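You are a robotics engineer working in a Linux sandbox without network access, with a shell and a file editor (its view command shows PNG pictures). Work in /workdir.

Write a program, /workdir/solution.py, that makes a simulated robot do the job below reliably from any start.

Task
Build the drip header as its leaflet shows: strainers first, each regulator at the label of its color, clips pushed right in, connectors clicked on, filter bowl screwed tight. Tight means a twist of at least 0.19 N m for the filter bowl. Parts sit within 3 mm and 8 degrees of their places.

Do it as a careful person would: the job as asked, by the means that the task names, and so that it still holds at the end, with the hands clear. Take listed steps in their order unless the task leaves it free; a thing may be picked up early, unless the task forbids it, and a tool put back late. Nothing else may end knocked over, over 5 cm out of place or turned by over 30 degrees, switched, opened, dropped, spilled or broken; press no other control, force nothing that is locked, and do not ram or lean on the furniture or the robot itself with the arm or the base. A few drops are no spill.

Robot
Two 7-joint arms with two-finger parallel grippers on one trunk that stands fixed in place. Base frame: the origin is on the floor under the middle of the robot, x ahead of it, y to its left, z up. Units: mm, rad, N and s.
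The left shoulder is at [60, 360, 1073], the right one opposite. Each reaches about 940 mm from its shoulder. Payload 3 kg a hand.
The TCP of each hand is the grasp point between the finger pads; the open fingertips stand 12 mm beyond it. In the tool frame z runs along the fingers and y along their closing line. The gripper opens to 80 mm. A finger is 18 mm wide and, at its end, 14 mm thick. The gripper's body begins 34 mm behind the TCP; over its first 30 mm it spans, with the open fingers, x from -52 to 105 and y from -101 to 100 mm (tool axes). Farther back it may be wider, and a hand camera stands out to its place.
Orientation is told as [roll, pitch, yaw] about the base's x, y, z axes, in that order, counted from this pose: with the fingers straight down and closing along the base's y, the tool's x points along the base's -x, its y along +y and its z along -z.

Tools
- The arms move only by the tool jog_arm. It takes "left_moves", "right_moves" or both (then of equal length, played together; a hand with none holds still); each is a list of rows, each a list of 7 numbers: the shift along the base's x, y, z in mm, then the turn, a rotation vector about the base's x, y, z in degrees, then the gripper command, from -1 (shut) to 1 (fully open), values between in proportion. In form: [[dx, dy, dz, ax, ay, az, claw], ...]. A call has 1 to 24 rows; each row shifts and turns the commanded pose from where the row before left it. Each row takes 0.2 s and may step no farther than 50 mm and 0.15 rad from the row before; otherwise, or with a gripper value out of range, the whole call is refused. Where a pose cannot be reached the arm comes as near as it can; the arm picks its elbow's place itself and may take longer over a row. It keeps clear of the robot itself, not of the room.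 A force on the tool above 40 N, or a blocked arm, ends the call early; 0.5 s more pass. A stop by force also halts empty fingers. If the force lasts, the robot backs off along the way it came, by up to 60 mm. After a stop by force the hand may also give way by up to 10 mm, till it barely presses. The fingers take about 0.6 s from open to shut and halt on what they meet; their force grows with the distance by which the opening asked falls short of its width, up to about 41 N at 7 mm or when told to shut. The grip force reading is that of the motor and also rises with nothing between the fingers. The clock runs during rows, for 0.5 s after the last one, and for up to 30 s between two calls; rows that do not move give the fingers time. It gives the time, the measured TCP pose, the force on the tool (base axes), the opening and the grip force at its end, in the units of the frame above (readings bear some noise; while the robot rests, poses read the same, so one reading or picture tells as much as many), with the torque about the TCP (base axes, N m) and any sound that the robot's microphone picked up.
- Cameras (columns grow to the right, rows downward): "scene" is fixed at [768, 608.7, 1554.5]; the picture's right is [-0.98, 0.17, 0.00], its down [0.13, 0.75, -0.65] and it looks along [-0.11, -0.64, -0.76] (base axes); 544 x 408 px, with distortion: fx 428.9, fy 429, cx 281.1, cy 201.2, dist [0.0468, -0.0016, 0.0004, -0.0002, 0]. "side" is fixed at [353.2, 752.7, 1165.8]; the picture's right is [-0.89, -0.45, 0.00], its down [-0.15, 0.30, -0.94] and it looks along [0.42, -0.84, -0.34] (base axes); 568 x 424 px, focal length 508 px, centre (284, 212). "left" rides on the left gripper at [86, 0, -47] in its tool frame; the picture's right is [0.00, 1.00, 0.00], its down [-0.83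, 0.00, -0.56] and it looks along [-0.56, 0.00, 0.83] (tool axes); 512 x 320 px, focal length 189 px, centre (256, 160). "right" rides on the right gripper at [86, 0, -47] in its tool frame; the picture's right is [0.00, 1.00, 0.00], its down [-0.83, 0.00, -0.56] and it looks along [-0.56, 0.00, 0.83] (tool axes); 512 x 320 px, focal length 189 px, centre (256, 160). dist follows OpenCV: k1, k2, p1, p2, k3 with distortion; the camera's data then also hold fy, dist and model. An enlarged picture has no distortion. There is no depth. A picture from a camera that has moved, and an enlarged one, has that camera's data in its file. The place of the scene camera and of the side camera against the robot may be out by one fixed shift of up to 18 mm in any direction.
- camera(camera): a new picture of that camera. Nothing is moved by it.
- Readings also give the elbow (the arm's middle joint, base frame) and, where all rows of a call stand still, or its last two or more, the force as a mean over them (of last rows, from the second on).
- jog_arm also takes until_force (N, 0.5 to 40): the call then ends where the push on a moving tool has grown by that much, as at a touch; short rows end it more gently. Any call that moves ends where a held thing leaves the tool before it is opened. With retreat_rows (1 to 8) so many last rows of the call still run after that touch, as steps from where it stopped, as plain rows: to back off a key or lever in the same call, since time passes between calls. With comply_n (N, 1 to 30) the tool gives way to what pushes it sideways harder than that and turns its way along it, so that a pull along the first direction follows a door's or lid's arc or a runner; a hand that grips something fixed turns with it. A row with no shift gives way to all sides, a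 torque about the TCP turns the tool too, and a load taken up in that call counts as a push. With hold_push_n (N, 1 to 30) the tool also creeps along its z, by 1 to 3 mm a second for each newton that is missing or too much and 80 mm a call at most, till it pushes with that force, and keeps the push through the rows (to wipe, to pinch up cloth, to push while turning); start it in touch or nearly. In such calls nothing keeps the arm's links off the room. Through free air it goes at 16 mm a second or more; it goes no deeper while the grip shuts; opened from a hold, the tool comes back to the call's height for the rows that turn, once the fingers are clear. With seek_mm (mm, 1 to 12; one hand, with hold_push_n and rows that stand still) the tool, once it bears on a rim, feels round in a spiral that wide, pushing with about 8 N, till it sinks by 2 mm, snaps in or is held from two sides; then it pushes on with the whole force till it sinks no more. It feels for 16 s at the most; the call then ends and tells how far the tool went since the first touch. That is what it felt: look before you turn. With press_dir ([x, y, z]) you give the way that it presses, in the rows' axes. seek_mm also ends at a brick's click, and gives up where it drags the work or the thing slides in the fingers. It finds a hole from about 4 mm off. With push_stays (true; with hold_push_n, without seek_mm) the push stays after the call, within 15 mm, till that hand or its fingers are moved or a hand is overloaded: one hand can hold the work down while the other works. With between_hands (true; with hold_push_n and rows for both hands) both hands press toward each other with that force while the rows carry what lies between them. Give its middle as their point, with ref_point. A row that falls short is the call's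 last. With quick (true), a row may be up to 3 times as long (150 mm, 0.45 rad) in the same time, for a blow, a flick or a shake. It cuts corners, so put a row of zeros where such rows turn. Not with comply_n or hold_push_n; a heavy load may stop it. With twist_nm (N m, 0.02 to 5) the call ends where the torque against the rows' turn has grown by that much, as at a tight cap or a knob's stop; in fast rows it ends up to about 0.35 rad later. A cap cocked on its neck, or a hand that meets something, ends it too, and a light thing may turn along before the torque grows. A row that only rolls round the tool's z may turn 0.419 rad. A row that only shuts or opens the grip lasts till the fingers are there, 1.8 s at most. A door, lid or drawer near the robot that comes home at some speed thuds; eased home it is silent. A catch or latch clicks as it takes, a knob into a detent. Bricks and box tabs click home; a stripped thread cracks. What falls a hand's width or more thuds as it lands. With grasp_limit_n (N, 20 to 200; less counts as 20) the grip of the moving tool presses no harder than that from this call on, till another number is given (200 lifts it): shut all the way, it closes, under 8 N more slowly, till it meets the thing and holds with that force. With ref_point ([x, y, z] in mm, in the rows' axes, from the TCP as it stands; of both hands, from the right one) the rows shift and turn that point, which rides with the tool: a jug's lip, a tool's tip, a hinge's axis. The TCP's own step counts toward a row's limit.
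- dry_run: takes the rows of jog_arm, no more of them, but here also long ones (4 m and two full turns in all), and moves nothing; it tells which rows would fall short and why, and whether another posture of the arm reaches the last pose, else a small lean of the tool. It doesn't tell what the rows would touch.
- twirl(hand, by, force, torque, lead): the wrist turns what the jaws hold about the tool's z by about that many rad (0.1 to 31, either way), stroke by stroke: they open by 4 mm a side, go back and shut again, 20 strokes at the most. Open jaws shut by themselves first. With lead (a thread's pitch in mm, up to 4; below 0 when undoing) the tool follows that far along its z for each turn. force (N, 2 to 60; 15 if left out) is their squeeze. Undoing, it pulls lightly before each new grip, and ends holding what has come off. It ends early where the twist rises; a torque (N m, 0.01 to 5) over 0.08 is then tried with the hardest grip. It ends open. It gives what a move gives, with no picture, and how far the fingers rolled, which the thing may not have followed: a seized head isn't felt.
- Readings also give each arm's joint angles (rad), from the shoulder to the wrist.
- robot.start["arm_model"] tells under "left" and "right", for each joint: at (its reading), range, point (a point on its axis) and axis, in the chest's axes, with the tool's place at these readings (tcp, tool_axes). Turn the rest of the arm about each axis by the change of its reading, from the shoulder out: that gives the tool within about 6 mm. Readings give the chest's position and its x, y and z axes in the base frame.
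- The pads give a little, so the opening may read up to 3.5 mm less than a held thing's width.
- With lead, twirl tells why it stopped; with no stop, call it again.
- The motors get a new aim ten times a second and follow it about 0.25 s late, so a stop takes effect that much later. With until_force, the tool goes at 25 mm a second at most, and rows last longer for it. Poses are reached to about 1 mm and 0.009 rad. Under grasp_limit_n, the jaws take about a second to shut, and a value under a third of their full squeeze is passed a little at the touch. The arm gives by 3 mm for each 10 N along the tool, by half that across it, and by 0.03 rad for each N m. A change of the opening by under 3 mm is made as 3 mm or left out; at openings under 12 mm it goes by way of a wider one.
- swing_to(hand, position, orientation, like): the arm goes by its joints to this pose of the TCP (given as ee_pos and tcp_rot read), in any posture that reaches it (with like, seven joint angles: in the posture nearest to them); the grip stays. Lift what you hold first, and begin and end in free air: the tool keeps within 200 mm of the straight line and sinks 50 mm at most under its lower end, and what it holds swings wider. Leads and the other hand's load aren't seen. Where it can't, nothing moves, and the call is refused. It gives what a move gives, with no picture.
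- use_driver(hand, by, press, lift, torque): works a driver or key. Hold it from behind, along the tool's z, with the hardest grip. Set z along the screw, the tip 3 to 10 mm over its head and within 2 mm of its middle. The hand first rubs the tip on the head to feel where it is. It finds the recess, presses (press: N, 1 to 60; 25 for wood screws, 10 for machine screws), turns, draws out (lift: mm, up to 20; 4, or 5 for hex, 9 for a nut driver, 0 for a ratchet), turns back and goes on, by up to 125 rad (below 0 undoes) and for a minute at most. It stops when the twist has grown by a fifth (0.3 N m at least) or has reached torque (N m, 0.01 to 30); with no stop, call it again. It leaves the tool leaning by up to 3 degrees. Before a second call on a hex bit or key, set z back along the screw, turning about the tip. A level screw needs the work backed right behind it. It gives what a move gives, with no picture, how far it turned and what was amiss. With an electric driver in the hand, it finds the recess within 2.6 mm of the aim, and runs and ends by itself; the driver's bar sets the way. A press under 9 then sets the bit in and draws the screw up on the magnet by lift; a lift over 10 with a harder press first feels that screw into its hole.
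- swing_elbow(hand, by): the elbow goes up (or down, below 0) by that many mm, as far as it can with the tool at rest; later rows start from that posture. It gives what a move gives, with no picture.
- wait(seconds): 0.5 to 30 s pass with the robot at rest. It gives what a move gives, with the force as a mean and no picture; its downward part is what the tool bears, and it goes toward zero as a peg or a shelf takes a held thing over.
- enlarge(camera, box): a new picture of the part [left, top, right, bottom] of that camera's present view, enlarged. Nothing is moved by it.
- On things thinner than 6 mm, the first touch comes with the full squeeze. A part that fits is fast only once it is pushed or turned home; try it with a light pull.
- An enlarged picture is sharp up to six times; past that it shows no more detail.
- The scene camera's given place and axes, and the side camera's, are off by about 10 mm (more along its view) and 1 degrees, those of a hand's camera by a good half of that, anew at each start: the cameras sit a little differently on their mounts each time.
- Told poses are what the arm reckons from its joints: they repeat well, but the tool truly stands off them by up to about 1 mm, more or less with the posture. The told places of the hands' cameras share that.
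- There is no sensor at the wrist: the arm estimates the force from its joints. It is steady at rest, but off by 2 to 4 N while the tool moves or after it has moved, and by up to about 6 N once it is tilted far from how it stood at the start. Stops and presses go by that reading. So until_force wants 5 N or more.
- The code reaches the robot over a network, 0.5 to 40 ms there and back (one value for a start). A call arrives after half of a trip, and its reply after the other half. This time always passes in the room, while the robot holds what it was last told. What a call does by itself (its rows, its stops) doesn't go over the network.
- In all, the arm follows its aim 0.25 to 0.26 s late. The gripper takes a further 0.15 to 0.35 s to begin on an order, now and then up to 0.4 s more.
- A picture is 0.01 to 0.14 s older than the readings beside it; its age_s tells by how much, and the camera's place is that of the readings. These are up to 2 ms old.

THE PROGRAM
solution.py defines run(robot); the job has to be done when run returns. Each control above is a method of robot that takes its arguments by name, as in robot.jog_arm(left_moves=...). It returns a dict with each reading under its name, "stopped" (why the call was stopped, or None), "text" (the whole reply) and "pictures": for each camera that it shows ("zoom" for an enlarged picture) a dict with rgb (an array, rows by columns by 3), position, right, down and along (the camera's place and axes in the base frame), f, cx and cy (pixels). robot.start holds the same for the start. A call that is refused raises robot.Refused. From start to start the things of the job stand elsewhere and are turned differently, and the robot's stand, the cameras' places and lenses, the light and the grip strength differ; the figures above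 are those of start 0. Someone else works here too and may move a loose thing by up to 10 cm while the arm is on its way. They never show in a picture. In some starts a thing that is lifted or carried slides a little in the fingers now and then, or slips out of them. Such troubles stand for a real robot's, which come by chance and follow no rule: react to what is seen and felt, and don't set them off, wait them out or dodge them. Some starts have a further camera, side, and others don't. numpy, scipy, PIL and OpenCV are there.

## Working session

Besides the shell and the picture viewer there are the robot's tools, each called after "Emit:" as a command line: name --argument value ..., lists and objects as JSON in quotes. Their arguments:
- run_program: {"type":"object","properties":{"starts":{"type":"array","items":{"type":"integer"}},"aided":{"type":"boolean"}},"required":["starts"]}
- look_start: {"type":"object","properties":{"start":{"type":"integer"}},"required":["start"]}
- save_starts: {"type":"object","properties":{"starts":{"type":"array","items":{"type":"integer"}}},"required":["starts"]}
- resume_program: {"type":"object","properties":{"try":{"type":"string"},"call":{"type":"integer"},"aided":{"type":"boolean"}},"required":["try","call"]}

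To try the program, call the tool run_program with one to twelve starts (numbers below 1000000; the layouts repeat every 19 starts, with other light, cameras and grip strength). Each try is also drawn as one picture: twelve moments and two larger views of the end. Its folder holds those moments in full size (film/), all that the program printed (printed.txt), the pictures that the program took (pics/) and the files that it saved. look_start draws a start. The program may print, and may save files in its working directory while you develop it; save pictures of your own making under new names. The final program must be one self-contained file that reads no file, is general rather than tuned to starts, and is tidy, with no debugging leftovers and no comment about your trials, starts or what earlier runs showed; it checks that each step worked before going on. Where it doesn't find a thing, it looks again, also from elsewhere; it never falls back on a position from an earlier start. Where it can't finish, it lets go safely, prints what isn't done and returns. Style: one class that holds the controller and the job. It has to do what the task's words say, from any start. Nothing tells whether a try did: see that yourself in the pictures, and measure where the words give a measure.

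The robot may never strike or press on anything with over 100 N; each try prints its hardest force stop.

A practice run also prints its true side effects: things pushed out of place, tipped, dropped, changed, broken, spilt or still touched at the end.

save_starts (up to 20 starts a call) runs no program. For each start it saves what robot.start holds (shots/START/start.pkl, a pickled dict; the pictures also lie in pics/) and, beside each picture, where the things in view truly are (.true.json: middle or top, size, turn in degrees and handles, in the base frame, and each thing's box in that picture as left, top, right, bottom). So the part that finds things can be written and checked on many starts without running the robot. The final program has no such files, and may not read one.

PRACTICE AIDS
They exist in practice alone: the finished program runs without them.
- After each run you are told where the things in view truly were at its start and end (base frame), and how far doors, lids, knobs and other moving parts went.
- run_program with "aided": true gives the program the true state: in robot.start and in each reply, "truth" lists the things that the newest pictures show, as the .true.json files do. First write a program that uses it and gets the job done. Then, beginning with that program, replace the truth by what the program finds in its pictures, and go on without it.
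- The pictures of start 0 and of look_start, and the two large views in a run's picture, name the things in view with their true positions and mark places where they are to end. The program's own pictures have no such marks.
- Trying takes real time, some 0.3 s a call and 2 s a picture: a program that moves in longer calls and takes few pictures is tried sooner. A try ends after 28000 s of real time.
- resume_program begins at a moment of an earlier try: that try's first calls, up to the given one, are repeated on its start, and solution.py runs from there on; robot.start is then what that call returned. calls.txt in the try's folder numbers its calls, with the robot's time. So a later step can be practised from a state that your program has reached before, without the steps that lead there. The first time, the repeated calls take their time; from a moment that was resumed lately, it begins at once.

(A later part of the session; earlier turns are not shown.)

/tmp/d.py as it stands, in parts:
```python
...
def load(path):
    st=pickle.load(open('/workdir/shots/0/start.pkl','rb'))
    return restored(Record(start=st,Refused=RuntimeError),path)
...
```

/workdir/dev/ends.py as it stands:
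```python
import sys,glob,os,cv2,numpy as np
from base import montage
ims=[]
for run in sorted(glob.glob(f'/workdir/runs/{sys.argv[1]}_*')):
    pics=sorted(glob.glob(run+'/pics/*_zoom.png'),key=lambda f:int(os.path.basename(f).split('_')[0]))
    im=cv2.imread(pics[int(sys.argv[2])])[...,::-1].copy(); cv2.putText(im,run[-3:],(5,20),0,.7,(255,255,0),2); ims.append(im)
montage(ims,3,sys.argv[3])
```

View /tmp/x.png

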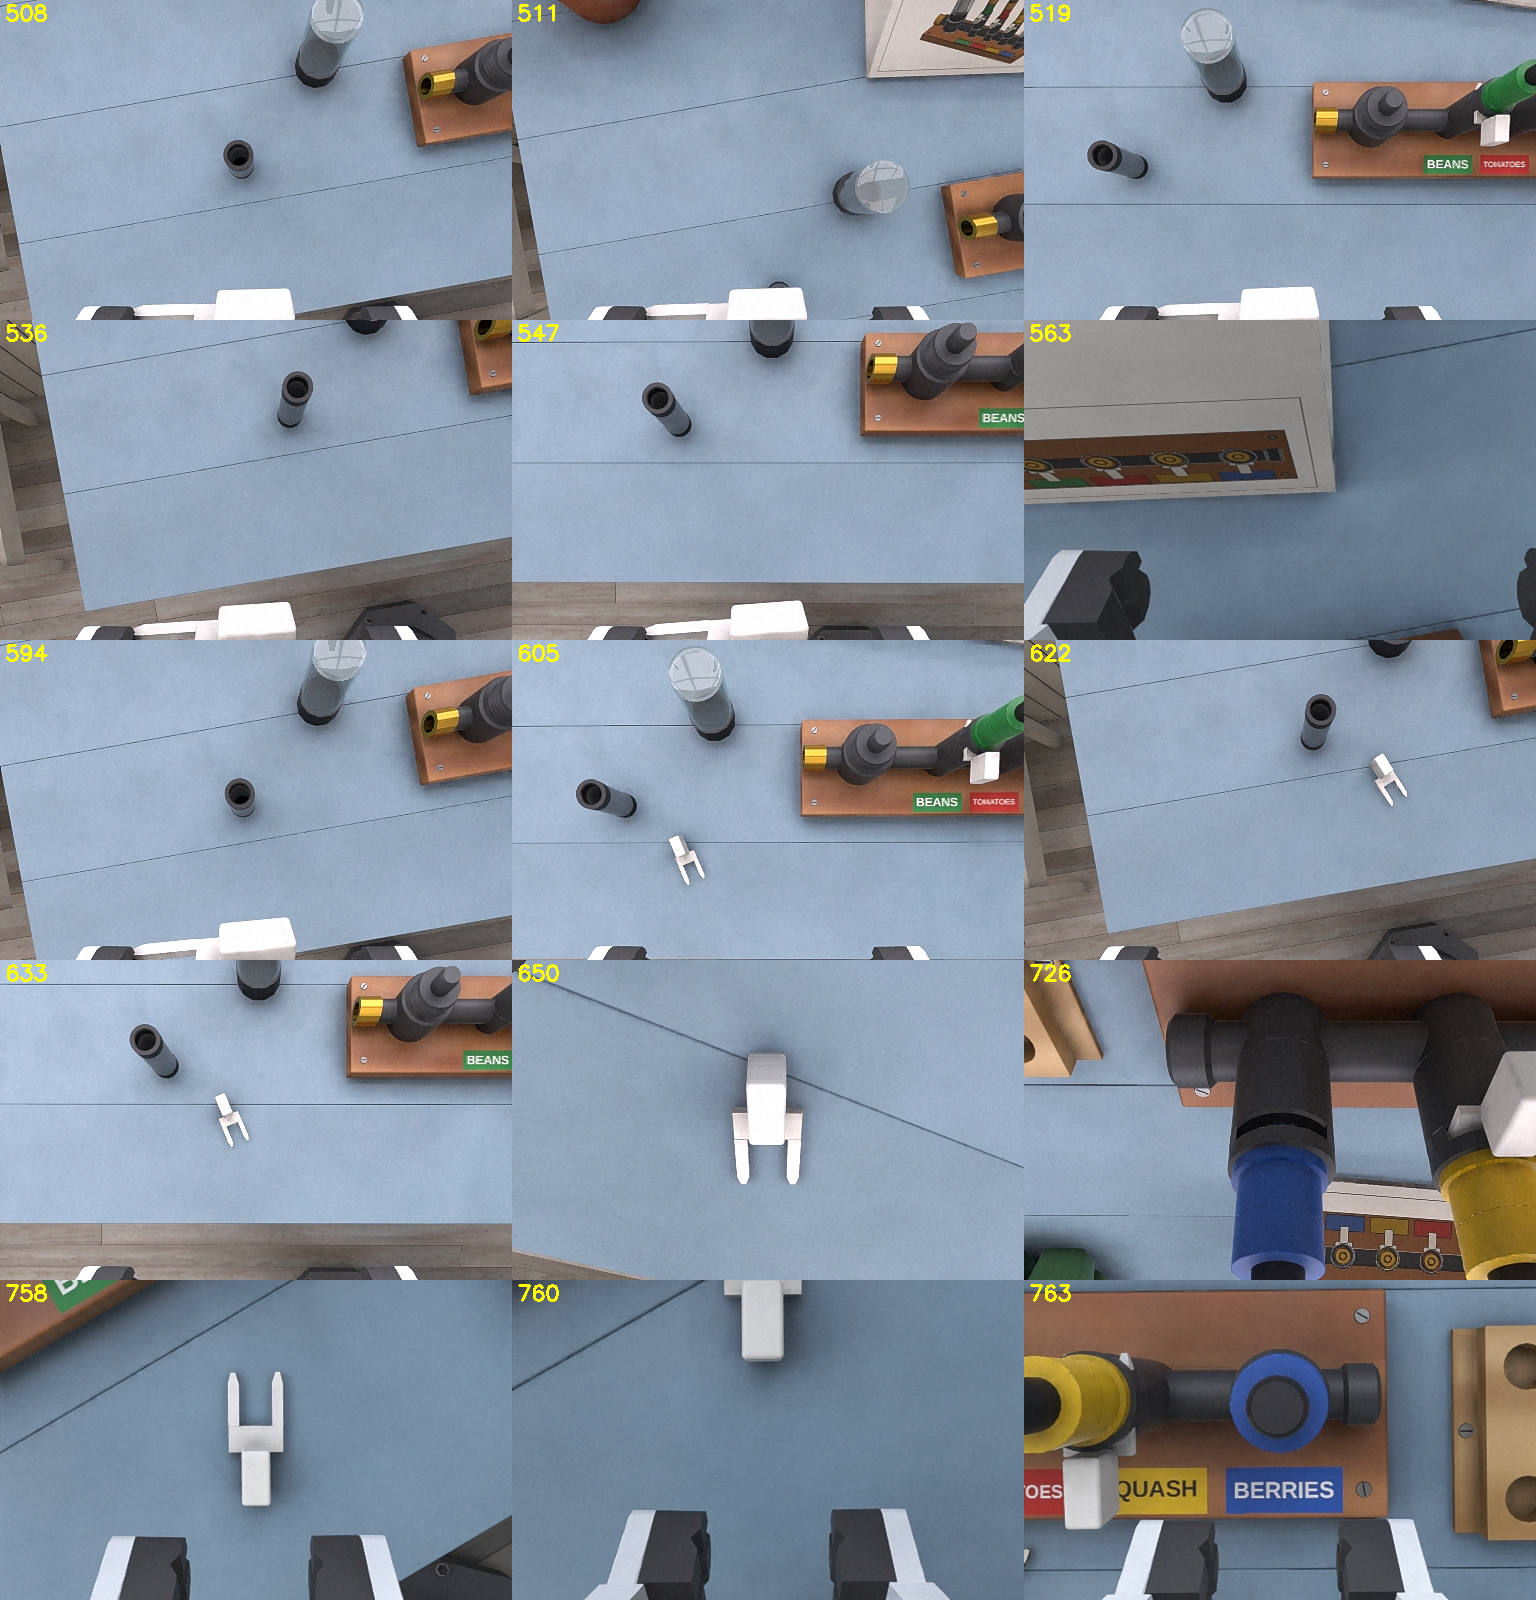

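Emit:
run_program --starts '[160,161,162,163,164,165,166,167,168,169,170,171]'

```text
start 160: the program ran to its end; ended at 1273 s after 607 calls; force stops 0; side effects: none; picture: runs/063_start160/film.png
truly, at the start (base frame, mm): mesh strainer middle [632.0, 220.0, 769.0], turned -131.0 degrees; green flow regulator middle [925.0, -331.0, 777.0], turned -29.0 degrees; locking clip middle [706.0, 192.0, 749.0], turned -168.0 degrees; mesh strainer middle [677.0, 329.0, 769.0], turned -1.0 degrees; red flow regulator middle [773.0, -218.0, 781.0], turned -90.0 degrees; locking clip middle [646.0, 123.0, 749.0], turned -179.0 degrees; mesh strainer middle [739.0, 297.0, 769.0], turned -161.0 degrees; yellow flow regulator middle [837.0, -218.0, 781.0], turned -90.0 degrees; locking clip middle [699.0, 1.0, 749.0], turned 134.0 degrees; mesh strainer middle [742.0, 436.0, 769.0], turned -47.0 degrees; blue flow regulator middle [773.0, -282.0, 781.0], turned -90.0 degrees; locking clip middle [658.0, -107.0, 749.0], turned 65.0 degrees; filter screen middle [655.0, 387.0, 770.0], turned -102.0 degrees; hose connector middle [684.0, -162.0, 753.0], turned -93.0 degrees; hose connector middle [689.0, -223.0, 753.0], turned -162.0 degrees; hose connector middle [656.0, -300.0, 753.0], turned -34.0 degrees
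truly, at the end (base frame, mm): mesh strainer middle [825.0, -35.0, 813.0], turned -147.0 degrees; green flow regulator middle [825.0, 96.0, 840.0], turned -31.0 degrees; locking clip middle [812.0, 30.0, 825.0], turned -91.0 degrees; mesh strainer middle [825.0, 29.0, 813.0], turned 162.0 degrees; red flow regulator middle [825.0, 30.0, 840.0], turned -65.0 degrees; locking clip middle [812.0, -36.0, 825.0], turned -89.0 degrees; mesh strainer middle [825.0, 95.0, 813.0], turned -43.0 degrees; yellow flow regulator middle [825.0, -35.0, 840.0], turned -157.0 degrees; locking clip middle [813.0, -101.0, 825.0], turned -89.0 degrees; mesh strainer middle [825.0, -100.0, 813.0], turned 26.0 degrees; blue flow regulator middle [825.0, -101.0, 840.0], turned -72.0 degrees; locking clip middle [813.0, 95.0, 825.0], turned -90.0 degrees; filter screen middle [825.0, 185.0, 838.0], turned -22.0 degrees; hose connector middle [825.0, -101.0, 881.0], turned 81.0 degrees; hose connector middle [825.0, -35.0, 881.0], turned 79.0 degrees; hose connector middle [825.0, 30.0, 881.0], turned 120.0 degrees
The drip header is built.

start 161: the program ran to its end; ended at 1272 s after 611 calls; force stops 0; side effects: none; picture: runs/063_start161/film.png
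truly, at the start (base frame, mm): mesh strainer middle [602.0, 183.0, 769.0], turned -132.0 degrees; green flow regulator middle [838.0, -361.0, 777.0], turned -139.0 degrees; locking clip middle [663.0, 72.0, 749.0], turned 48.0 degrees; mesh strainer middle [606.0, 238.0, 769.0], turned -101.0 degrees; red flow regulator middle [723.0, -268.0, 781.0], turned -90.0 degrees; locking clip middle [573.0, 30.0, 749.0], turned -132.0 degrees; mesh strainer middle [684.0, 288.0, 769.0], turned -173.0 degrees; yellow flow regulator middle [757.0, -224.0, 777.0], turned 177.0 degrees; locking clip middle [595.0, -37.0, 749.0], turned -70.0 degrees; mesh strainer middle [581.0, 362.0, 769.0], turned 95.0 degrees; blue flow regulator middle [723.0, -332.0, 781.0], turned -90.0 degrees; locking clip middle [579.0, -174.0, 749.0], turned 44.0 degrees; filter screen middle [889.0, 360.0, 770.0], turned 53.0 degrees; hose connector middle [681.0, -97.0, 753.0], turned -36.0 degrees; hose connector middle [631.0, -244.0, 753.0], turned -177.0 degrees; hose connector middle [657.0, -353.0, 753.0], turned 80.0 degrees
truly, at the end (base frame, mm): mesh strainer middle [775.0, 46.0, 813.0], turned -146.0 degrees; green flow regulator middle [775.0, 45.0, 840.0], turned -128.0 degrees; locking clip middle [762.0, -150.0, 825.0], turned -90.0 degrees; mesh strainer middle [775.0, -150.0, 813.0], turned 65.0 degrees; red flow regulator middle [774.0, -20.0, 840.0], turned 95.0 degrees; locking clip middle [762.0, -20.0, 825.0], turned -91.0 degrees; mesh strainer middle [775.0, -21.0, 813.0], turned -17.0 degrees; yellow flow regulator middle [775.0, -85.0, 840.0], turned 75.0 degrees; locking clip middle [762.0, 45.0, 825.0], turned -89.0 degrees; mesh strainer middle [775.0, -84.0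, 813.0], turned -117.0 degrees; blue flow regulator middle [775.0, -150.0, 840.0], turned 94.0 degrees; locking clip middle [763.0, -85.0, 825.0], turned -90.0 degrees; filter screen middle [775.0, 134.0, 838.0], turned 28.0 degrees; hose connector middle [775.0, -150.0, 881.0], turned 43.0 degrees; hose connector middle [775.0, -85.0, 881.0], turned -159.0 degrees; hose connector middle [775.0, 45.0, 881.0], turned 90.0 degrees
The drip header is built.

start 162: the program ran to its end; ended at 1211 s after 593 calls; force stops 0; side effects: none; picture: runs/063_start162/film.png
truly, at the start (base frame, mm): mesh strainer middle [671.0, 54.0, 769.0], turned 41.0 degrees; green flow regulator middle [874.0, -347.0, 777.0], turned -27.0 degrees; locking clip middle [604.0, 111.0, 749.0], turned -35.0 degrees; mesh strainer middle [621.0, 182.0, 769.0], turned -95.0 degrees; red flow regulator middle [691.0, -271.0, 777.0], turned -19.0 degrees; locking clip middle [601.0, 40.0, 749.0], turned -81.0 degrees; mesh strainer middle [703.0, 339.0, 769.0], turned -75.0 degrees; yellow flow regulator middle [763.0, -226.0, 777.0], turned 57.0 degrees; locking clip middle [644.0, -40.0, 749.0], turned 68.0 degrees; mesh strainer middle [726.0, 432.0, 769.0], turned 128.0 degrees; blue flow regulator middle [723.0, -332.0, 781.0], turned -90.0 degrees; locking clip middle [650.0, -114.0, 749.0], turned -100.0 degrees; filter screen middle [666.0, 154.0, 770.0], turned 16.0 degrees; hose connector middle [620.0, -170.0, 753.0], turned 11.0 degrees; hose connector middle [558.0, -258.0, 753.0], turned 80.0 degrees; hose connector middle [657.0, -346.0, 762.0], turned -60.0 degrees
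truly, at the end (base frame, mm): mesh strainer middle [775.0, 45.0, 813.0], turned 42.0 degrees; green flow regulator middle [775.0, 45.0, 840.0], turned -26.0 degrees; locking clip middle [762.0, 45.0, 825.0], turned -90.0 degrees; mesh strainer middle [775.0, -20.0, 813.0], turned 78.0 degrees; red flow regulator middle [775.0, -20.0, 840.0], turned 147.0 degrees; locking clip middle [762.0, -21.0, 825.0], turned -90.0 degrees; mesh strainer middle [776.0, -150.0, 813.0], turned 20.0 degrees; yellow flow regulator middle [775.0, -85.0, 840.0], turned -45.0 degrees; locking clip middle [762.0, -150.0, 825.0], turned -88.0 degrees; mesh strainer middle [775.0, -85.0, 813.0], turned -52.0 degrees; blue flow regulator middle [775.0, -149.0, 840.0], turned 97.0 degrees; locking clip middle [762.0, -85.0, 825.0], turned -89.0 degrees; filter screen middle [774.0, 135.0, 838.0], turned -164.0 degrees; hose connector middle [775.0, -85.0, 881.0], turned -160.0 degrees; hose connector middle [775.0, -149.0, 881.0], turned -159.0 degrees; hose connector middle [775.0, -20.0, 881.0], turned 134.0 degrees
The drip header is built.

start 163: the program ran to its end; ended at 1273 s after 609 calls; force stops 0; side effects: none; picture: runs/063_start163/film.png
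truly, at the start (base frame, mm): mesh strainer middle [640.0, 7.0, 769.0], turned 75.0 degrees; green flow regulator middle [874.0, -320.0, 777.0], turned -34.0 degrees; locking clip middle [697.0, 135.0, 749.0], turned 171.0 degrees; mesh strainer middle [722.0, 218.0, 769.0], turned -118.0 degrees; red flow regulator middle [773.0, -268.0, 781.0], turned -90.0 degrees; locking clip middle [711.0, 74.0, 749.0], turned -96.0 degrees; mesh strainer middle [722.0, 342.0, 769.0], turned 162.0 degrees; yellow flow regulator middle [837.0, -210.0, 777.0], turned -148.0 degrees; locking clip middle [717.0, -7.0, 749.0], turned 7.0 degrees; mesh strainer middle [672.0, 251.0, 769.0], turned 5.0 degrees; blue flow regulator middle [848.0, -421.0, 777.0], turned -176.0 degrees; locking clip middle [691.0, -165.0, 749.0], turned -96.0 degrees; filter screen middle [626.0, 241.0, 770.0], turned 88.0 degrees; hose connector middle [604.0, -136.0, 753.0], turned -114.0 degrees; hose connector middle [713.0, -242.0, 762.0], turned -92.0 degrees; hose connector middle [629.0, -236.0, 753.0], turned 14.0 degrees
truly, at the end (base frame, mm): mesh strainer middle [826.0, -150.0, 813.0], turned -73.0 degrees; green flow regulator middle [824.0, 45.0, 840.0], turned -18.0 degrees; locking clip middle [812.0, -85.0, 825.0], turned -91.0 degrees; mesh strainer middle [825.0, -84.0, 813.0], turned -11.0 degrees; red flow regulator middle [825.0, -20.0, 840.0], turned -76.0 degrees; locking clip middle [813.0, -150.0, 825.0], turned -90.0 degrees; mesh strainer middle [826.0, 45.0, 813.0], turned -9.0 degrees; yellow flow regulator middle [825.0, -85.0, 840.0], turned 140.0 degrees; locking clip middle [812.0, 45.0, 825.0], turned -90.0 degrees; mesh strainer middle [825.0, -20.0, 813.0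], turned 176.0 degrees; blue flow regulator middle [826.0, -150.0, 840.0], turned -160.0 degrees; locking clip middle [812.0, -20.0, 825.0], turned -90.0 degrees; filter screen middle [825.0, 136.0, 838.0], turned -95.0 degrees; hose connector middle [826.0, -150.0, 881.0], turned -179.0 degrees; hose connector middle [825.0, -20.0, 881.0], turned 92.0 degrees; hose connector middle [825.0, 45.0, 881.0], turned 101.0 degrees
The drip header is built.

start 164: the program ran to its end; ended at 1390 s after 658 calls; force stops 0; side effects: none; picture: runs/063_start164/film.png
truly, at the start (base frame, mm): mesh strainer middle [630.0, 278.0, 769.0], turned -111.0 degrees; green flow regulator middle [872.0, -181.0, 777.0], turned -103.0 degrees; locking clip middle [673.0, 250.0, 749.0], turned 175.0 degrees; mesh strainer middle [735.0, 280.0, 769.0], turned -89.0 degrees; red flow regulator middle [773.0, -118.0, 781.0], turned -90.0 degrees; locking clip middle [700.0, 167.0, 749.0], turned -99.0 degrees; mesh strainer middle [827.0, 470.0, 769.0], turned -77.0 degrees; yellow flow regulator middle [773.0, -72.0, 754.0], turned -108.0 degrees; locking clip middle [706.0, 115.0, 749.0], turned 89.0 degrees; mesh strainer middle [634.0, 411.0, 769.0], turned 50.0 degrees; blue flow regulator middle [799.0, -322.0, 777.0], turned 150.0 degrees; locking clip middle [719.0, 43.0, 749.0], turned 6.0 degrees; filter screen middle [716.0, 345.0, 770.0], turned -178.0 degrees; hose connector middle [647.0, 66.0, 753.0], turned -78.0 degrees; hose connector middle [722.0, -55.0, 753.0], turned 173.0 degrees; hose connector middle [673.0, -134.0, 753.0], turned 90.0 degrees
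truly, at the end (base frame, mm): mesh strainer middle [825.0, 0.0, 813.0], turned 52.0 degrees; green flow regulator middle [825.0, 195.0, 840.0], turned -61.0 degrees; locking clip middle [812.0, 130.0, 825.0], turned -88.0 degrees; mesh strainer middle [825.0, 66.0, 813.0], turned 163.0 degrees; red flow regulator middle [825.0, 130.0, 840.0], turned -89.0 degrees; locking clip middle [813.0, 195.0, 825.0], turned -90.0 degrees; mesh strainer middle [825.0, 195.0, 813.0], turned -12.0 degrees; yellow flow regulator middle [825.0, 65.0, 840.0], turned 33.0 degrees; locking clip middle [812.0, -1.0, 825.0], turned -90.0 degrees; mesh strainer middle [825.0, 130.0, 813.0], turned -148.0 degrees; blue flow regulator middle [826.0, 0.0, 840.0], turned 169.0 degrees; locking clip middle [813.0, 65.0, 825.0], turned -90.0 degrees; filter screen middle [826.0, 285.0, 838.0], turned -101.0 degrees; hose connector middle [826.0, 65.0, 881.0], turned 109.0 degrees; hose connector middle [826.0, 0.0, 881.0], turned 172.0 degrees; hose connector middle [825.0, 130.0, 881.0], turned 131.0 degrees
The drip header is built.

start 165: the program ran to its end; ended at 1155 s after 563 calls; force stops 0; side effects: none; picture: runs/063_start165/film.png
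truly, at the start (base frame, mm): mesh strainer middle [578.0, 133.0, 769.0], turned -64.0 degrees; green flow regulator middle [845.0, -456.0, 777.0], turned 134.0 degrees; locking clip middle [655.0, 55.0, 749.0], turned -34.0 degrees; mesh strainer middle [632.0, 155.0, 769.0], turned 136.0 degrees; red flow regulator middle [723.0, -318.0, 781.0], turned -90.0 degrees; locking clip middle [640.0, -19.0, 749.0], turned -110.0 degrees; mesh strainer middle [582.0, 194.0, 769.0], turned -128.0 degrees; yellow flow regulator middle [819.0, -379.0, 777.0], turned -103.0 degrees; locking clip middle [559.0, -69.0, 749.0], turned -28.0 degrees; mesh strainer middle [679.0, 372.0, 769.0], turned 67.0 degrees; blue flow regulator middle [785.0, -496.0, 777.0], turned -10.0 degrees; locking clip middle [652.0, -172.0, 749.0], turned -57.0 degrees; filter screen middle [695.0, 229.0, 770.0], turned -127.0 degrees; hose connector middle [642.0, -287.0, 753.0], turned 54.0 degrees; hose connector middle [638.0, -352.0, 753.0], turned 6.0 degrees; hose connector middle [587.0, -485.0, 753.0], turned -18.0 degrees
truly, at the end (base frame, mm): mesh strainer middle [775.0, -135.0, 813.0], turned 115.0 degrees; green flow regulator middle [775.0, -5.0, 840.0], turned 85.0 degrees; locking clip middle [763.0, -70.0, 825.0], turned -89.0 degrees; mesh strainer middle [776.0, -5.0, 813.0], turned 116.0 degrees; red flow regulator middle [775.0, -71.0, 840.0], turned -74.0 degrees; locking clip middle [762.0, -200.0, 825.0], turned -90.0 degrees; mesh strainer middle [775.0, -200.0, 813.0], turned -167.0 degrees; yellow flow regulator middle [776.0, -135.0, 840.0], turned -75.0 degrees; locking clip middle [762.0, -5.0, 825.0], turned -89.0 degrees; mesh strainer middle [775.0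, -69.0, 813.0], turned -146.0 degrees; blue flow regulator middle [775.0, -200.0, 840.0], turned 13.0 degrees; locking clip middle [763.0, -135.0, 825.0], turned -89.0 degrees; filter screen middle [775.0, 85.0, 838.0], turned -137.0 degrees; hose connector middle [776.0, -200.0, 881.0], turned -161.0 degrees; hose connector middle [775.0, -5.0, 881.0], turned 122.0 degrees; hose connector middle [775.0, -71.0, 881.0], turned -158.0 degrees
The drip header is built.

start 166: the program ran to its end; ended at 1497 s after 726 calls; force stops 0; side effects: none; picture: runs/063_start166/film.png
truly, at the start (base frame, mm): mesh strainer middle [748.0, 128.0, 769.0], turned -1.0 degrees; green flow regulator middle [887.0, -332.0, 781.0], turned -90.0 degrees; locking clip middle [757.0, 194.0, 749.0], turned -11.0 degrees; mesh strainer middle [712.0, 249.0, 769.0], turned 168.0 degrees; red flow regulator middle [823.0, -268.0, 781.0], turned -90.0 degrees; locking clip middle [706.0, 26.0, 749.0], turned 74.0 degrees; mesh strainer middle [766.0, 314.0, 769.0], turned -111.0 degrees; yellow flow regulator middle [935.0, -230.0, 754.0], turned 180.0 degrees; locking clip middle [756.0, -33.0, 749.0], turned -84.0 degrees; mesh strainer middle [689.0, 403.0, 769.0], turned -69.0 degrees; blue flow regulator middle [839.0, -423.0, 777.0], turned 179.0 degrees; locking clip middle [682.0, -149.0, 749.0], turned -158.0 degrees; filter screen middle [677.0, 126.0, 770.0], turned -84.0 degrees; hose connector middle [779.0, -190.0, 753.0], turned -176.0 degrees; hose connector middle [705.0, -223.0, 753.0], turned -81.0 degrees; hose connector middle [716.0, -325.0, 753.0], turned 160.0 degrees
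truly, at the end (base frame, mm): mesh strainer middle [876.0, -85.0, 813.0], turned -15.0 degrees; green flow regulator middle [875.0, 45.0, 840.0], turned -103.0 degrees; locking clip middle [863.0, 45.0, 825.0], turned -90.0 degrees; mesh strainer middle [875.0, 46.0, 813.0], turned 5.0 degrees; red flow regulator middle [875.0, -20.0, 840.0], turned -73.0 degrees; locking clip middle [862.0, -20.0, 825.0], turned -91.0 degrees; mesh strainer middle [875.0, -150.0, 813.0], turned -28.0 degrees; yellow flow regulator middle [875.0, -85.0, 840.0], turned 114.0 degrees; locking clip middle [863.0, -85.0, 825.0], turned -90.0 degrees; mesh strainer middle [875.0, -20.0, 813.0], turned 42.0 degrees; blue flow regulator middle [875.0, -150.0, 840.0], turned -163.0 degrees; locking clip middle [862.0, -150.0, 825.0], turned -89.0 degrees; filter screen middle [875.0, 134.0, 838.0], turned 100.0 degrees; hose connector middle [875.0, -85.0, 881.0], turned 148.0 degrees; hose connector middle [875.0, 45.0, 881.0], turned 89.0 degrees; hose connector middle [875.0, -20.0, 881.0], turned 111.0 degrees
The drip header is built.

start 167: the program ran to its end; ended at 1358 s after 657 calls; force stops 1, the hardest at 40 N; side effects: none; picture: runs/063_start167/film.png
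truly, at the start (base frame, mm): mesh strainer middle [723.0, 210.0, 769.0], turned 14.0 degrees; green flow regulator middle [935.0, -224.0, 777.0], turned -35.0 degrees; locking clip middle [623.0, 234.0, 749.0], turned 10.0 degrees; mesh strainer middle [746.0, 340.0, 769.0], turned -27.0 degrees; red flow regulator middle [758.0, -113.0, 777.0], turned 36.0 degrees; locking clip middle [659.0, 157.0, 749.0], turned -78.0 degrees; mesh strainer middle [666.0, 373.0, 769.0], turned -60.0 degrees; yellow flow regulator middle [940.0, -172.0, 777.0], turned 175.0 degrees; locking clip middle [700.0, 89.0, 749.0], turned 133.0 degrees; mesh strainer middle [638.0, 528.0, 769.0], turned 104.0 degrees; blue flow regulator middle [754.0, -301.0, 761.0], turned 5.0 degrees; locking clip middle [710.0, 0.0, 749.0], turned -93.0 degrees; filter screen middle [679.0, 214.0, 770.0], turned 179.0 degrees; hose connector middle [733.0, -44.0, 753.0], turned -116.0 degrees; hose connector middle [657.0, -106.0, 753.0], turned 47.0 degrees; hose connector middle [638.0, -203.0, 753.0], turned -152.0 degrees
truly, at the end (base frame, mm): mesh strainer middle [825.0, -50.0, 813.0], turned -25.0 degrees; green flow regulator middle [824.0, 145.0, 840.0], turned -36.0 degrees; locking clip middle [813.0, 80.0, 825.0], turned -90.0 degrees; mesh strainer middle [825.0, 81.0, 813.0], turned 85.0 degrees; red flow regulator middle [825.0, 81.0, 840.0], turned 55.0 degrees; locking clip middle [812.0, -51.0, 825.0], turned -90.0 degrees; mesh strainer middle [826.0, 145.0, 813.0], turned 110.0 degrees; yellow flow regulator middle [825.0, 15.0, 840.0], turned -171.0 degrees; locking clip middle [813.0, 15.0, 825.0], turned -91.0 degrees; mesh strainer middle [825.0, 15.0, 813.0],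 turned -115.0 degrees; blue flow regulator middle [824.0, -50.0, 840.0], turned 123.0 degrees; locking clip middle [813.0, 145.0, 825.0], turned -89.0 degrees; filter screen middle [825.0, 235.0, 838.0], turned -83.0 degrees; hose connector middle [824.0, -50.0, 881.0], turned 110.0 degrees; hose connector middle [825.0, 145.0, 881.0], turned 98.0 degrees; hose connector middle [825.0, 15.0, 881.0], turned 118.0 degrees
The drip header is built.

start 168: the program ran to its end; ended at 1297 s after 619 calls; force stops 0; side effects: none; picture: runs/063_start168/film.png
truly, at the start (base frame, mm): mesh strainer middle [641.0, 159.0, 769.0], turned 35.0 degrees; green flow regulator middle [820.0, -331.0, 777.0], turned -20.0 degrees; locking clip middle [592.0, 64.0, 749.0], turned -94.0 degrees; mesh strainer middle [645.0, 264.0, 769.0], turned 2.0 degrees; red flow regulator middle [649.0, -229.0, 754.0], turned -108.0 degrees; locking clip middle [676.0, 68.0, 749.0], turned -159.0 degrees; mesh strainer middle [753.0, 316.0, 769.0], turned 165.0 degrees; yellow flow regulator middle [787.0, -268.0, 781.0], turned -90.0 degrees; locking clip middle [646.0, -37.0, 749.0], turned -94.0 degrees; mesh strainer middle [626.0, 335.0, 769.0], turned 150.0 degrees; blue flow regulator middle [662.0, -411.0, 777.0], turned 114.0 degrees; locking clip middle [660.0, -101.0, 749.0], turned -47.0 degrees; filter screen middle [702.0, 355.0, 770.0], turned 10.0 degrees; hose connector middle [646.0, -172.0, 753.0], turned 169.0 degrees; hose connector middle [581.0, -223.0, 753.0], turned -70.0 degrees; hose connector middle [634.0, -288.0, 753.0], turned -74.0 degrees
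truly, at the end (base frame, mm): mesh strainer middle [775.0, -85.0, 813.0], turned -158.0 degrees; green flow regulator middle [775.0, 45.0, 840.0], turned 14.0 degrees; locking clip middle [762.0, -20.0, 825.0], turned -89.0 degrees; mesh strainer middle [775.0, 45.0, 813.0], turned -17.0 degrees; red flow regulator middle [775.0, -20.0, 840.0], turned 52.0 degrees; locking clip middle [763.0, -85.0, 825.0], turned -90.0 degrees; mesh strainer middle [775.0, -150.0, 813.0], turned 11.0 degrees; yellow flow regulator middle [775.0, -86.0, 840.0], turned 46.0 degrees; locking clip middle [762.0, -150.0, 825.0], turned -88.0 degrees; mesh strainer middle [775.0, -20.0, 813.0], turned -58.0 degrees; blue flow regulator middle [776.0, -150.0, 840.0], turned -51.0 degrees; locking clip middle [762.0, 45.0, 825.0], turned -90.0 degrees; filter screen middle [775.0, 135.0, 838.0], turned 166.0 degrees; hose connector middle [776.0, -150.0, 881.0], turned -159.0 degrees; hose connector middle [775.0, -20.0, 881.0], turned 60.0 degrees; hose connector middle [775.0, 45.0, 881.0], turned 81.0 degrees
The drip header is built.

start 169: the program ran to its end; ended at 1183 s after 580 calls; force stops 0; side effects: none; picture: runs/063_start169/film.png
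truly, at the start (base frame, mm): mesh strainer middle [670.0, 187.0, 769.0], turned -92.0 degrees; green flow regulator middle [897.0, -260.0, 777.0], turned -61.0 degrees; locking clip middle [636.0, 239.0, 749.0], turned 96.0 degrees; mesh strainer middle [617.0, 387.0, 769.0], turned 143.0 degrees; red flow regulator middle [723.0, -168.0, 781.0], turned -90.0 degrees; locking clip middle [608.0, 170.0, 749.0], turned -40.0 degrees; mesh strainer middle [720.0, 361.0, 769.0], turned 119.0 degrees; yellow flow regulator middle [918.0, -186.0, 777.0], turned -80.0 degrees; locking clip middle [661.0, 96.0, 749.0], turned -46.0 degrees; mesh strainer middle [674.0, 426.0, 769.0], turned 26.0 degrees; blue flow regulator middle [654.0, -307.0, 777.0], turned -67.0 degrees; locking clip middle [605.0, 32.0, 749.0], turned 77.0 degrees; filter screen middle [593.0, 327.0, 770.0], turned -21.0 degrees; hose connector middle [611.0, -32.0, 753.0], turned 50.0 degrees; hose connector middle [687.0, -106.0, 762.0], turned -69.0 degrees; hose connector middle [611.0, -189.0, 753.0], turned 172.0 degrees
truly, at the end (base frame, mm): mesh strainer middle [775.0, 15.0, 813.0], turned -102.0 degrees; green flow regulator middle [776.0, 145.0, 840.0], turned -67.0 degrees; locking clip middle [762.0, -50.0, 825.0], turned -90.0 degrees; mesh strainer middle [775.0, 80.0, 813.0], turned -61.0 degrees; red flow regulator middle [775.0, 81.0, 840.0], turned 86.0 degrees; locking clip middle [762.0, 145.0, 825.0], turned -91.0 degrees; mesh strainer middle [775.0, 145.0, 813.0], turned -55.0 degrees; yellow flow regulator middle [775.0, 15.0, 840.0], turned -34.0 degrees; locking clip middle [763.0, 15.0, 825.0], turned -91.0 degrees; mesh strainer middle [775.0, -51.0, 813.0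], turned 173.0 degrees; blue flow regulator middle [775.0, -50.0, 840.0], turned 123.0 degrees; locking clip middle [763.0, 80.0, 825.0], turned -90.0 degrees; filter screen middle [775.0, 234.0, 838.0], turned 13.0 degrees; hose connector middle [775.0, -50.0, 881.0], turned 101.0 degrees; hose connector middle [775.0, 15.0, 881.0], turned -45.0 degrees; hose connector middle [775.0, 81.0, 881.0], turned 101.0 degrees
The drip header is built.

start 170: the program ran to its end; ended at 1245 s after 610 calls; force stops 0; side effects: none; picture: runs/063_start170/film.png
truly, at the start (base frame, mm): mesh strainer middle [618.0, 127.0, 769.0], turned 78.0 degrees; green flow regulator middle [899.0, -380.0, 777.0], turned -123.0 degrees; locking clip middle [631.0, 58.0, 749.0], turned 71.0 degrees; mesh strainer middle [667.0, 114.0, 769.0], turned 20.0 degrees; red flow regulator middle [723.0, -368.0, 781.0], turned -90.0 degrees; locking clip middle [661.0, -39.0, 749.0], turned -68.0 degrees; mesh strainer middle [684.0, 171.0, 769.0], turned 158.0 degrees; yellow flow regulator middle [802.0, -315.0, 777.0], turned -167.0 degrees; locking clip middle [623.0, -122.0, 749.0], turned -135.0 degrees; mesh strainer middle [644.0, 285.0, 769.0], turned -133.0 degrees; blue flow regulator middle [723.0, -432.0, 781.0], turned -90.0 degrees; locking clip middle [637.0, -196.0, 749.0], turned 81.0 degrees; filter screen middle [633.0, 197.0, 770.0], turned -44.0 degrees; hose connector middle [666.0, -305.0, 753.0], turned -140.0 degrees; hose connector middle [593.0, -366.0, 753.0], turned -30.0 degrees; hose connector middle [662.0, -472.0, 753.0], turned 95.0 degrees
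truly, at the end (base frame, mm): mesh strainer middle [775.0, -55.0, 813.0], turned -110.0 degrees; green flow regulator middle [775.0, -54.0, 840.0], turned -101.0 degrees; locking clip middle [763.0, -120.0, 825.0], turned -89.0 degrees; mesh strainer middle [775.0, -250.0, 813.0], turned -9.0 degrees; red flow regulator middle [776.0, -120.0, 840.0], turned -90.0 degrees; locking clip middle [763.0, -250.0, 825.0], turned -89.0 degrees; mesh strainer middle [775.0, -185.0, 813.0], turned 130.0 degrees; yellow flow regulator middle [776.0, -185.0, 840.0], turned 119.0 degrees; locking clip middle [763.0, -185.0, 825.0], turned -90.0 degrees; mesh strainer middle [775.0, -121.0, 813.0], turned 21.0 degrees; blue flow regulator middle [776.0, -250.0, 840.0], turned 110.0 degrees; locking clip middle [762.0, -55.0, 825.0], turned -89.0 degrees; filter screen middle [774.0, 35.0, 838.0], turned 130.0 degrees; hose connector middle [776.0, -250.0, 881.0], turned -161.0 degrees; hose connector middle [776.0, -120.0, 881.0], turned -159.0 degrees; hose connector middle [775.0, -54.0, 881.0], turned 78.0 degrees
The drip header is built.

start 171: the program ran to its end; ended at 1283 s after 625 calls; force stops 1, the hardest at 47 N; side effects: none; picture: runs/063_start171/film.png
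truly, at the start (base frame, mm): mesh strainer middle [715.0, 183.0, 769.0], turned -63.0 degrees; green flow regulator middle [877.0, -457.0, 777.0], turned -88.0 degrees; locking clip middle [592.0, 121.0, 749.0], turned -57.0 degrees; mesh strainer middle [607.0, 186.0, 769.0], turned 81.0 degrees; red flow regulator middle [723.0, -318.0, 781.0], turned -90.0 degrees; locking clip middle [599.0, 5.0, 749.0], turned -123.0 degrees; mesh strainer middle [653.0, 240.0, 769.0], turned 64.0 degrees; yellow flow regulator middle [787.0, -318.0, 781.0], turned -90.0 degrees; locking clip middle [618.0, -90.0, 749.0], turned 16.0 degrees; mesh strainer middle [621.0, 308.0, 769.0], turned -49.0 degrees; blue flow regulator middle [723.0, -382.0, 781.0], turned -90.0 degrees; locking clip middle [615.0, -186.0, 749.0], turned 68.0 degrees; filter screen middle [725.0, 282.0, 770.0], turned -137.0 degrees; hose connector middle [707.0, -256.0, 753.0], turned 77.0 degrees; hose connector middle [634.0, -339.0, 753.0], turned 130.0 degrees; hose connector middle [613.0, -266.0, 753.0], turned 15.0 degrees
truly, at the end (base frame, mm): mesh strainer middle [775.0, -200.0, 813.0], turned -85.0 degrees; green flow regulator middle [776.0, -5.0, 840.0], turned -62.0 degrees; locking clip middle [763.0, -200.0, 825.0], turned -90.0 degrees; mesh strainer middle [775.0, -135.0, 813.0], turned -108.0 degrees; red flow regulator middle [775.0, -69.0, 840.0], turned -75.0 degrees; locking clip middle [763.0, -69.0, 825.0], turned -90.0 degrees; mesh strainer middle [775.0, -5.0, 813.0], turned 40.0 degrees; yellow flow regulator middle [775.0, -135.0, 840.0], turned 49.0 degrees; locking clip middle [762.0, -5.0, 825.0], turned -91.0 degrees; mesh strainer middle [775.0, -71.0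, 813.0], turned 107.0 degrees; blue flow regulator middle [776.0, -200.0, 840.0], turned 98.0 degrees; locking clip middle [763.0, -135.0, 825.0], turned -91.0 degrees; filter screen middle [774.0, 85.0, 838.0], turned 24.0 degrees; hose connector middle [776.0, -200.0, 881.0], turned -162.0 degrees; hose connector middle [775.0, -70.0, 881.0], turned 79.0 degrees; hose connector middle [775.0, -135.0, 881.0], turned 82.0 degrees
Setback: the left arm fell short
Setback: the left arm was stopped: stopped in row 2 (left hand): the force on the tool passed its limit at 47 N (the readings are from after the stop); the commanded pose is now the measured one
The drip header is built.
```

```bash
cd /workdir; cp solution.py /tmp/final_063.py; rm -rf /tmp/src_063; cp -r src /tmp/src_063; grep -v "jog_arm$\|enlarge$" runs/063_start171/calls.txt; python3 - <<'E'
import glob,os,json
run='/workdir/runs/063_start171'
pics=sorted(glob.glob(run+'/pics/*_zoom.json'),key=lambda f:int(os.path.basename(f).split('_')[0]))
calls=[l.split() for l in open(run+'/calls.txt') if 'enlarge' in l]
for c,p in zip(calls,pics):
    j=json.load(open(p))
    if int(c[0])>60: print(c[0],c[1],[round(x) for x in j['position']],round(j['f']),end=' | ')
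E
cd dev; python3 ends.py 063 -1 /tmp/ends_a.png
```

```text
63 151.1 [683, 272, 929] 473 | 71 167.1 [814, 12, 984] 378 | 79 182.2 [815, 12, 994] 473 | 81 183.5 [770, 12, 1014] 473 | 83 191.3 [751, 205, 993] 473 | 85 192.7 [751, 206, 929] 473 | 94 210.6 [816, -192, 984] 378 | 102 226.4 [817, -191, 996] 473 | 104 227.7 [773, -191, 1016] 473 | 108 242.1 [578, 313, 994] 473 | 110 243.5 [580, 314, 928] 473 | 118 261.4 [812, -91, 983] 378 | 126 276.7 [812, -91, 995] 473 | 128 278.0 [767, -91, 1015] 473 | 131 287.3 [567, 203, 994] 473 | 133 288.8 [568, 203, 928] 473 | 141 306.2 [812, -156, 983] 378 | 147 320.3 [812, -156, 995] 473 | 149 321.6 [767, -156, 1015] 473 | 153 336.6 [938, -462, 971] 473 | 155 338.1 [938, -463, 906] 473 | 166 359.2 [831, 17, 976] 378 | 175 377.9 [832, 17, 983] 473 | 177 379.2 [787, 16, 1003] 473 | 180 389.7 [661, -382, 975] 473 | 182 391.2 [662, -381, 910] 473 | 193 411.3 [834, -188, 976] 378 | 202 429.1 [835, -189, 983] 473 | 204 430.5 [790, -189, 1003] 473 | 206 435.5 [784, -311, 973] 473 | 209 438.5 [782, -311, 910] 473 | 219 456.3 [832, -48, 976] 378 | 228 474.9 [831, -47, 982] 473 | 230 476.2 [786, -48, 1001] 473 | 232 482.8 [748, -365, 975] 473 | 234 484.2 [748, -363, 911] 473 | 242 501.1 [834, -124, 976] 378 | 251 520.0 [835, -122, 984] 473 | 253 521.4 [789, -122, 1004] 473 | 256 533.1 [611, -68, 956] 473 | 258 534.6 [613, -69, 891] 473 | 269 557.2 [741, -5, 923] 378 | 278 575.1 [785, -3, 983] 473 | 280 576.4 [740, -3, 1004] 473 | 282 580.9 [626, 145, 941] 473 | 284 582.4 [626, 144, 877] 473 | 293 600.8 [762, -198, 908] 378 | 302 618.5 [800, -199, 978] 473 | 304 619.8 [754, -199, 998] 473 | 306 623.4 [615, -6, 955] 473 | 308 624.8 [615, -7, 892] 473 | 316 640.6 [741, -68, 922] 378 | 325 658.3 [783, -70, 986] 473 | 327 659.6 [738, -69, 1006] 473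 | 330 667.4 [575, -169, 942] 473 | 332 668.9 [576, -169, 878] 473 | 341 688.0 [762, -134, 909] 378 | 350 705.6 [804, -134, 971] 473 | 352 707.0 [759, -134, 991] 473 | 354 713.1 [715, -572, 962] 473 | 356 714.6 [715, -572, 897] 473 | 366 734.8 [690, -53, 882] 378 | 373 751.3 [691, -53, 909] 473 | 375 752.6 [646, -54, 929] 473 | 377 758.4 [595, -368, 956] 473 | 379 759.9 [597, -368, 891] 473 | 389 778.4 [684, -54, 865] 378 | 398 795.9 [684, -52, 893] 460 | 400 797.2 [639, -52, 913] 473 | 402 802.6 [600, -219, 957] 473 | 404 804.0 [601, -218, 891] 473 | 412 820.0 [684, -118, 865] 378 | 420 836.0 [684, -118, 894] 460 | 422 837.3 [639, -118, 913] 473 | 424 844.7 [609, -231, 916] 473 | 427 847.2 [609, -232, 850] 473 | 434 861.2 [544, -360, 831] 378 | 440 872.5 [602, -393, 962] 473 | 443 874.8 [600, -393, 898] 473 | 452 892.5 [807, -290, 883] 378 | 458 906.2 [809, -290, 910] 473 | 460 907.5 [764, -290, 929] 433 | 463 916.1 [662, 286, 970] 473 | 465 917.7 [663, 286, 905] 473 | 473 935.1 [834, 65, 956] 378 | 482 950.7 [832, 64, 988] 473 | 484 952.0 [788, 65, 1008] 473 | 486 959.0 [820, 321, 884] 431 | 488 960.5 [819, 321, 821] 424 | 505 997.6 [600, 484, 1056] 257 | 507 999.7 [761, 484, 1056] 257 | 510 1010.0 [761, 311, 1056] 257 | 512 1012.1 [761, 120, 1056] 257 | 514 1014.0 [601, 122, 1056] 257 | 516 1016.2 [601, 310, 1056] 257 | 519 1026.9 [599, -482, 1056] 257 | 521 1029.0 [758, -480, 1056] 257 | 524 1039.5 [760, -310, 1056] 257 | 526 1041.4 [759, -119, 1055] 257 | 528 1043.4 [600, -119, 1056] 257 | 530 1045.5 [599, -310, 1056] 257 | 532 1054.9 [699, 249, 970] 473 | 534 1056.2 [699, 249, 906] 350 | 542 1074.6 [685, 118, 922] 236 | 550 1089.3 [686, 118, 905] 322 | 552 1090.8 [641, 118, 925] 368 | 622 1277.9 [678, 94, 947] 392 | 624 1279.2 [633, 94, 967] 473 | 
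```

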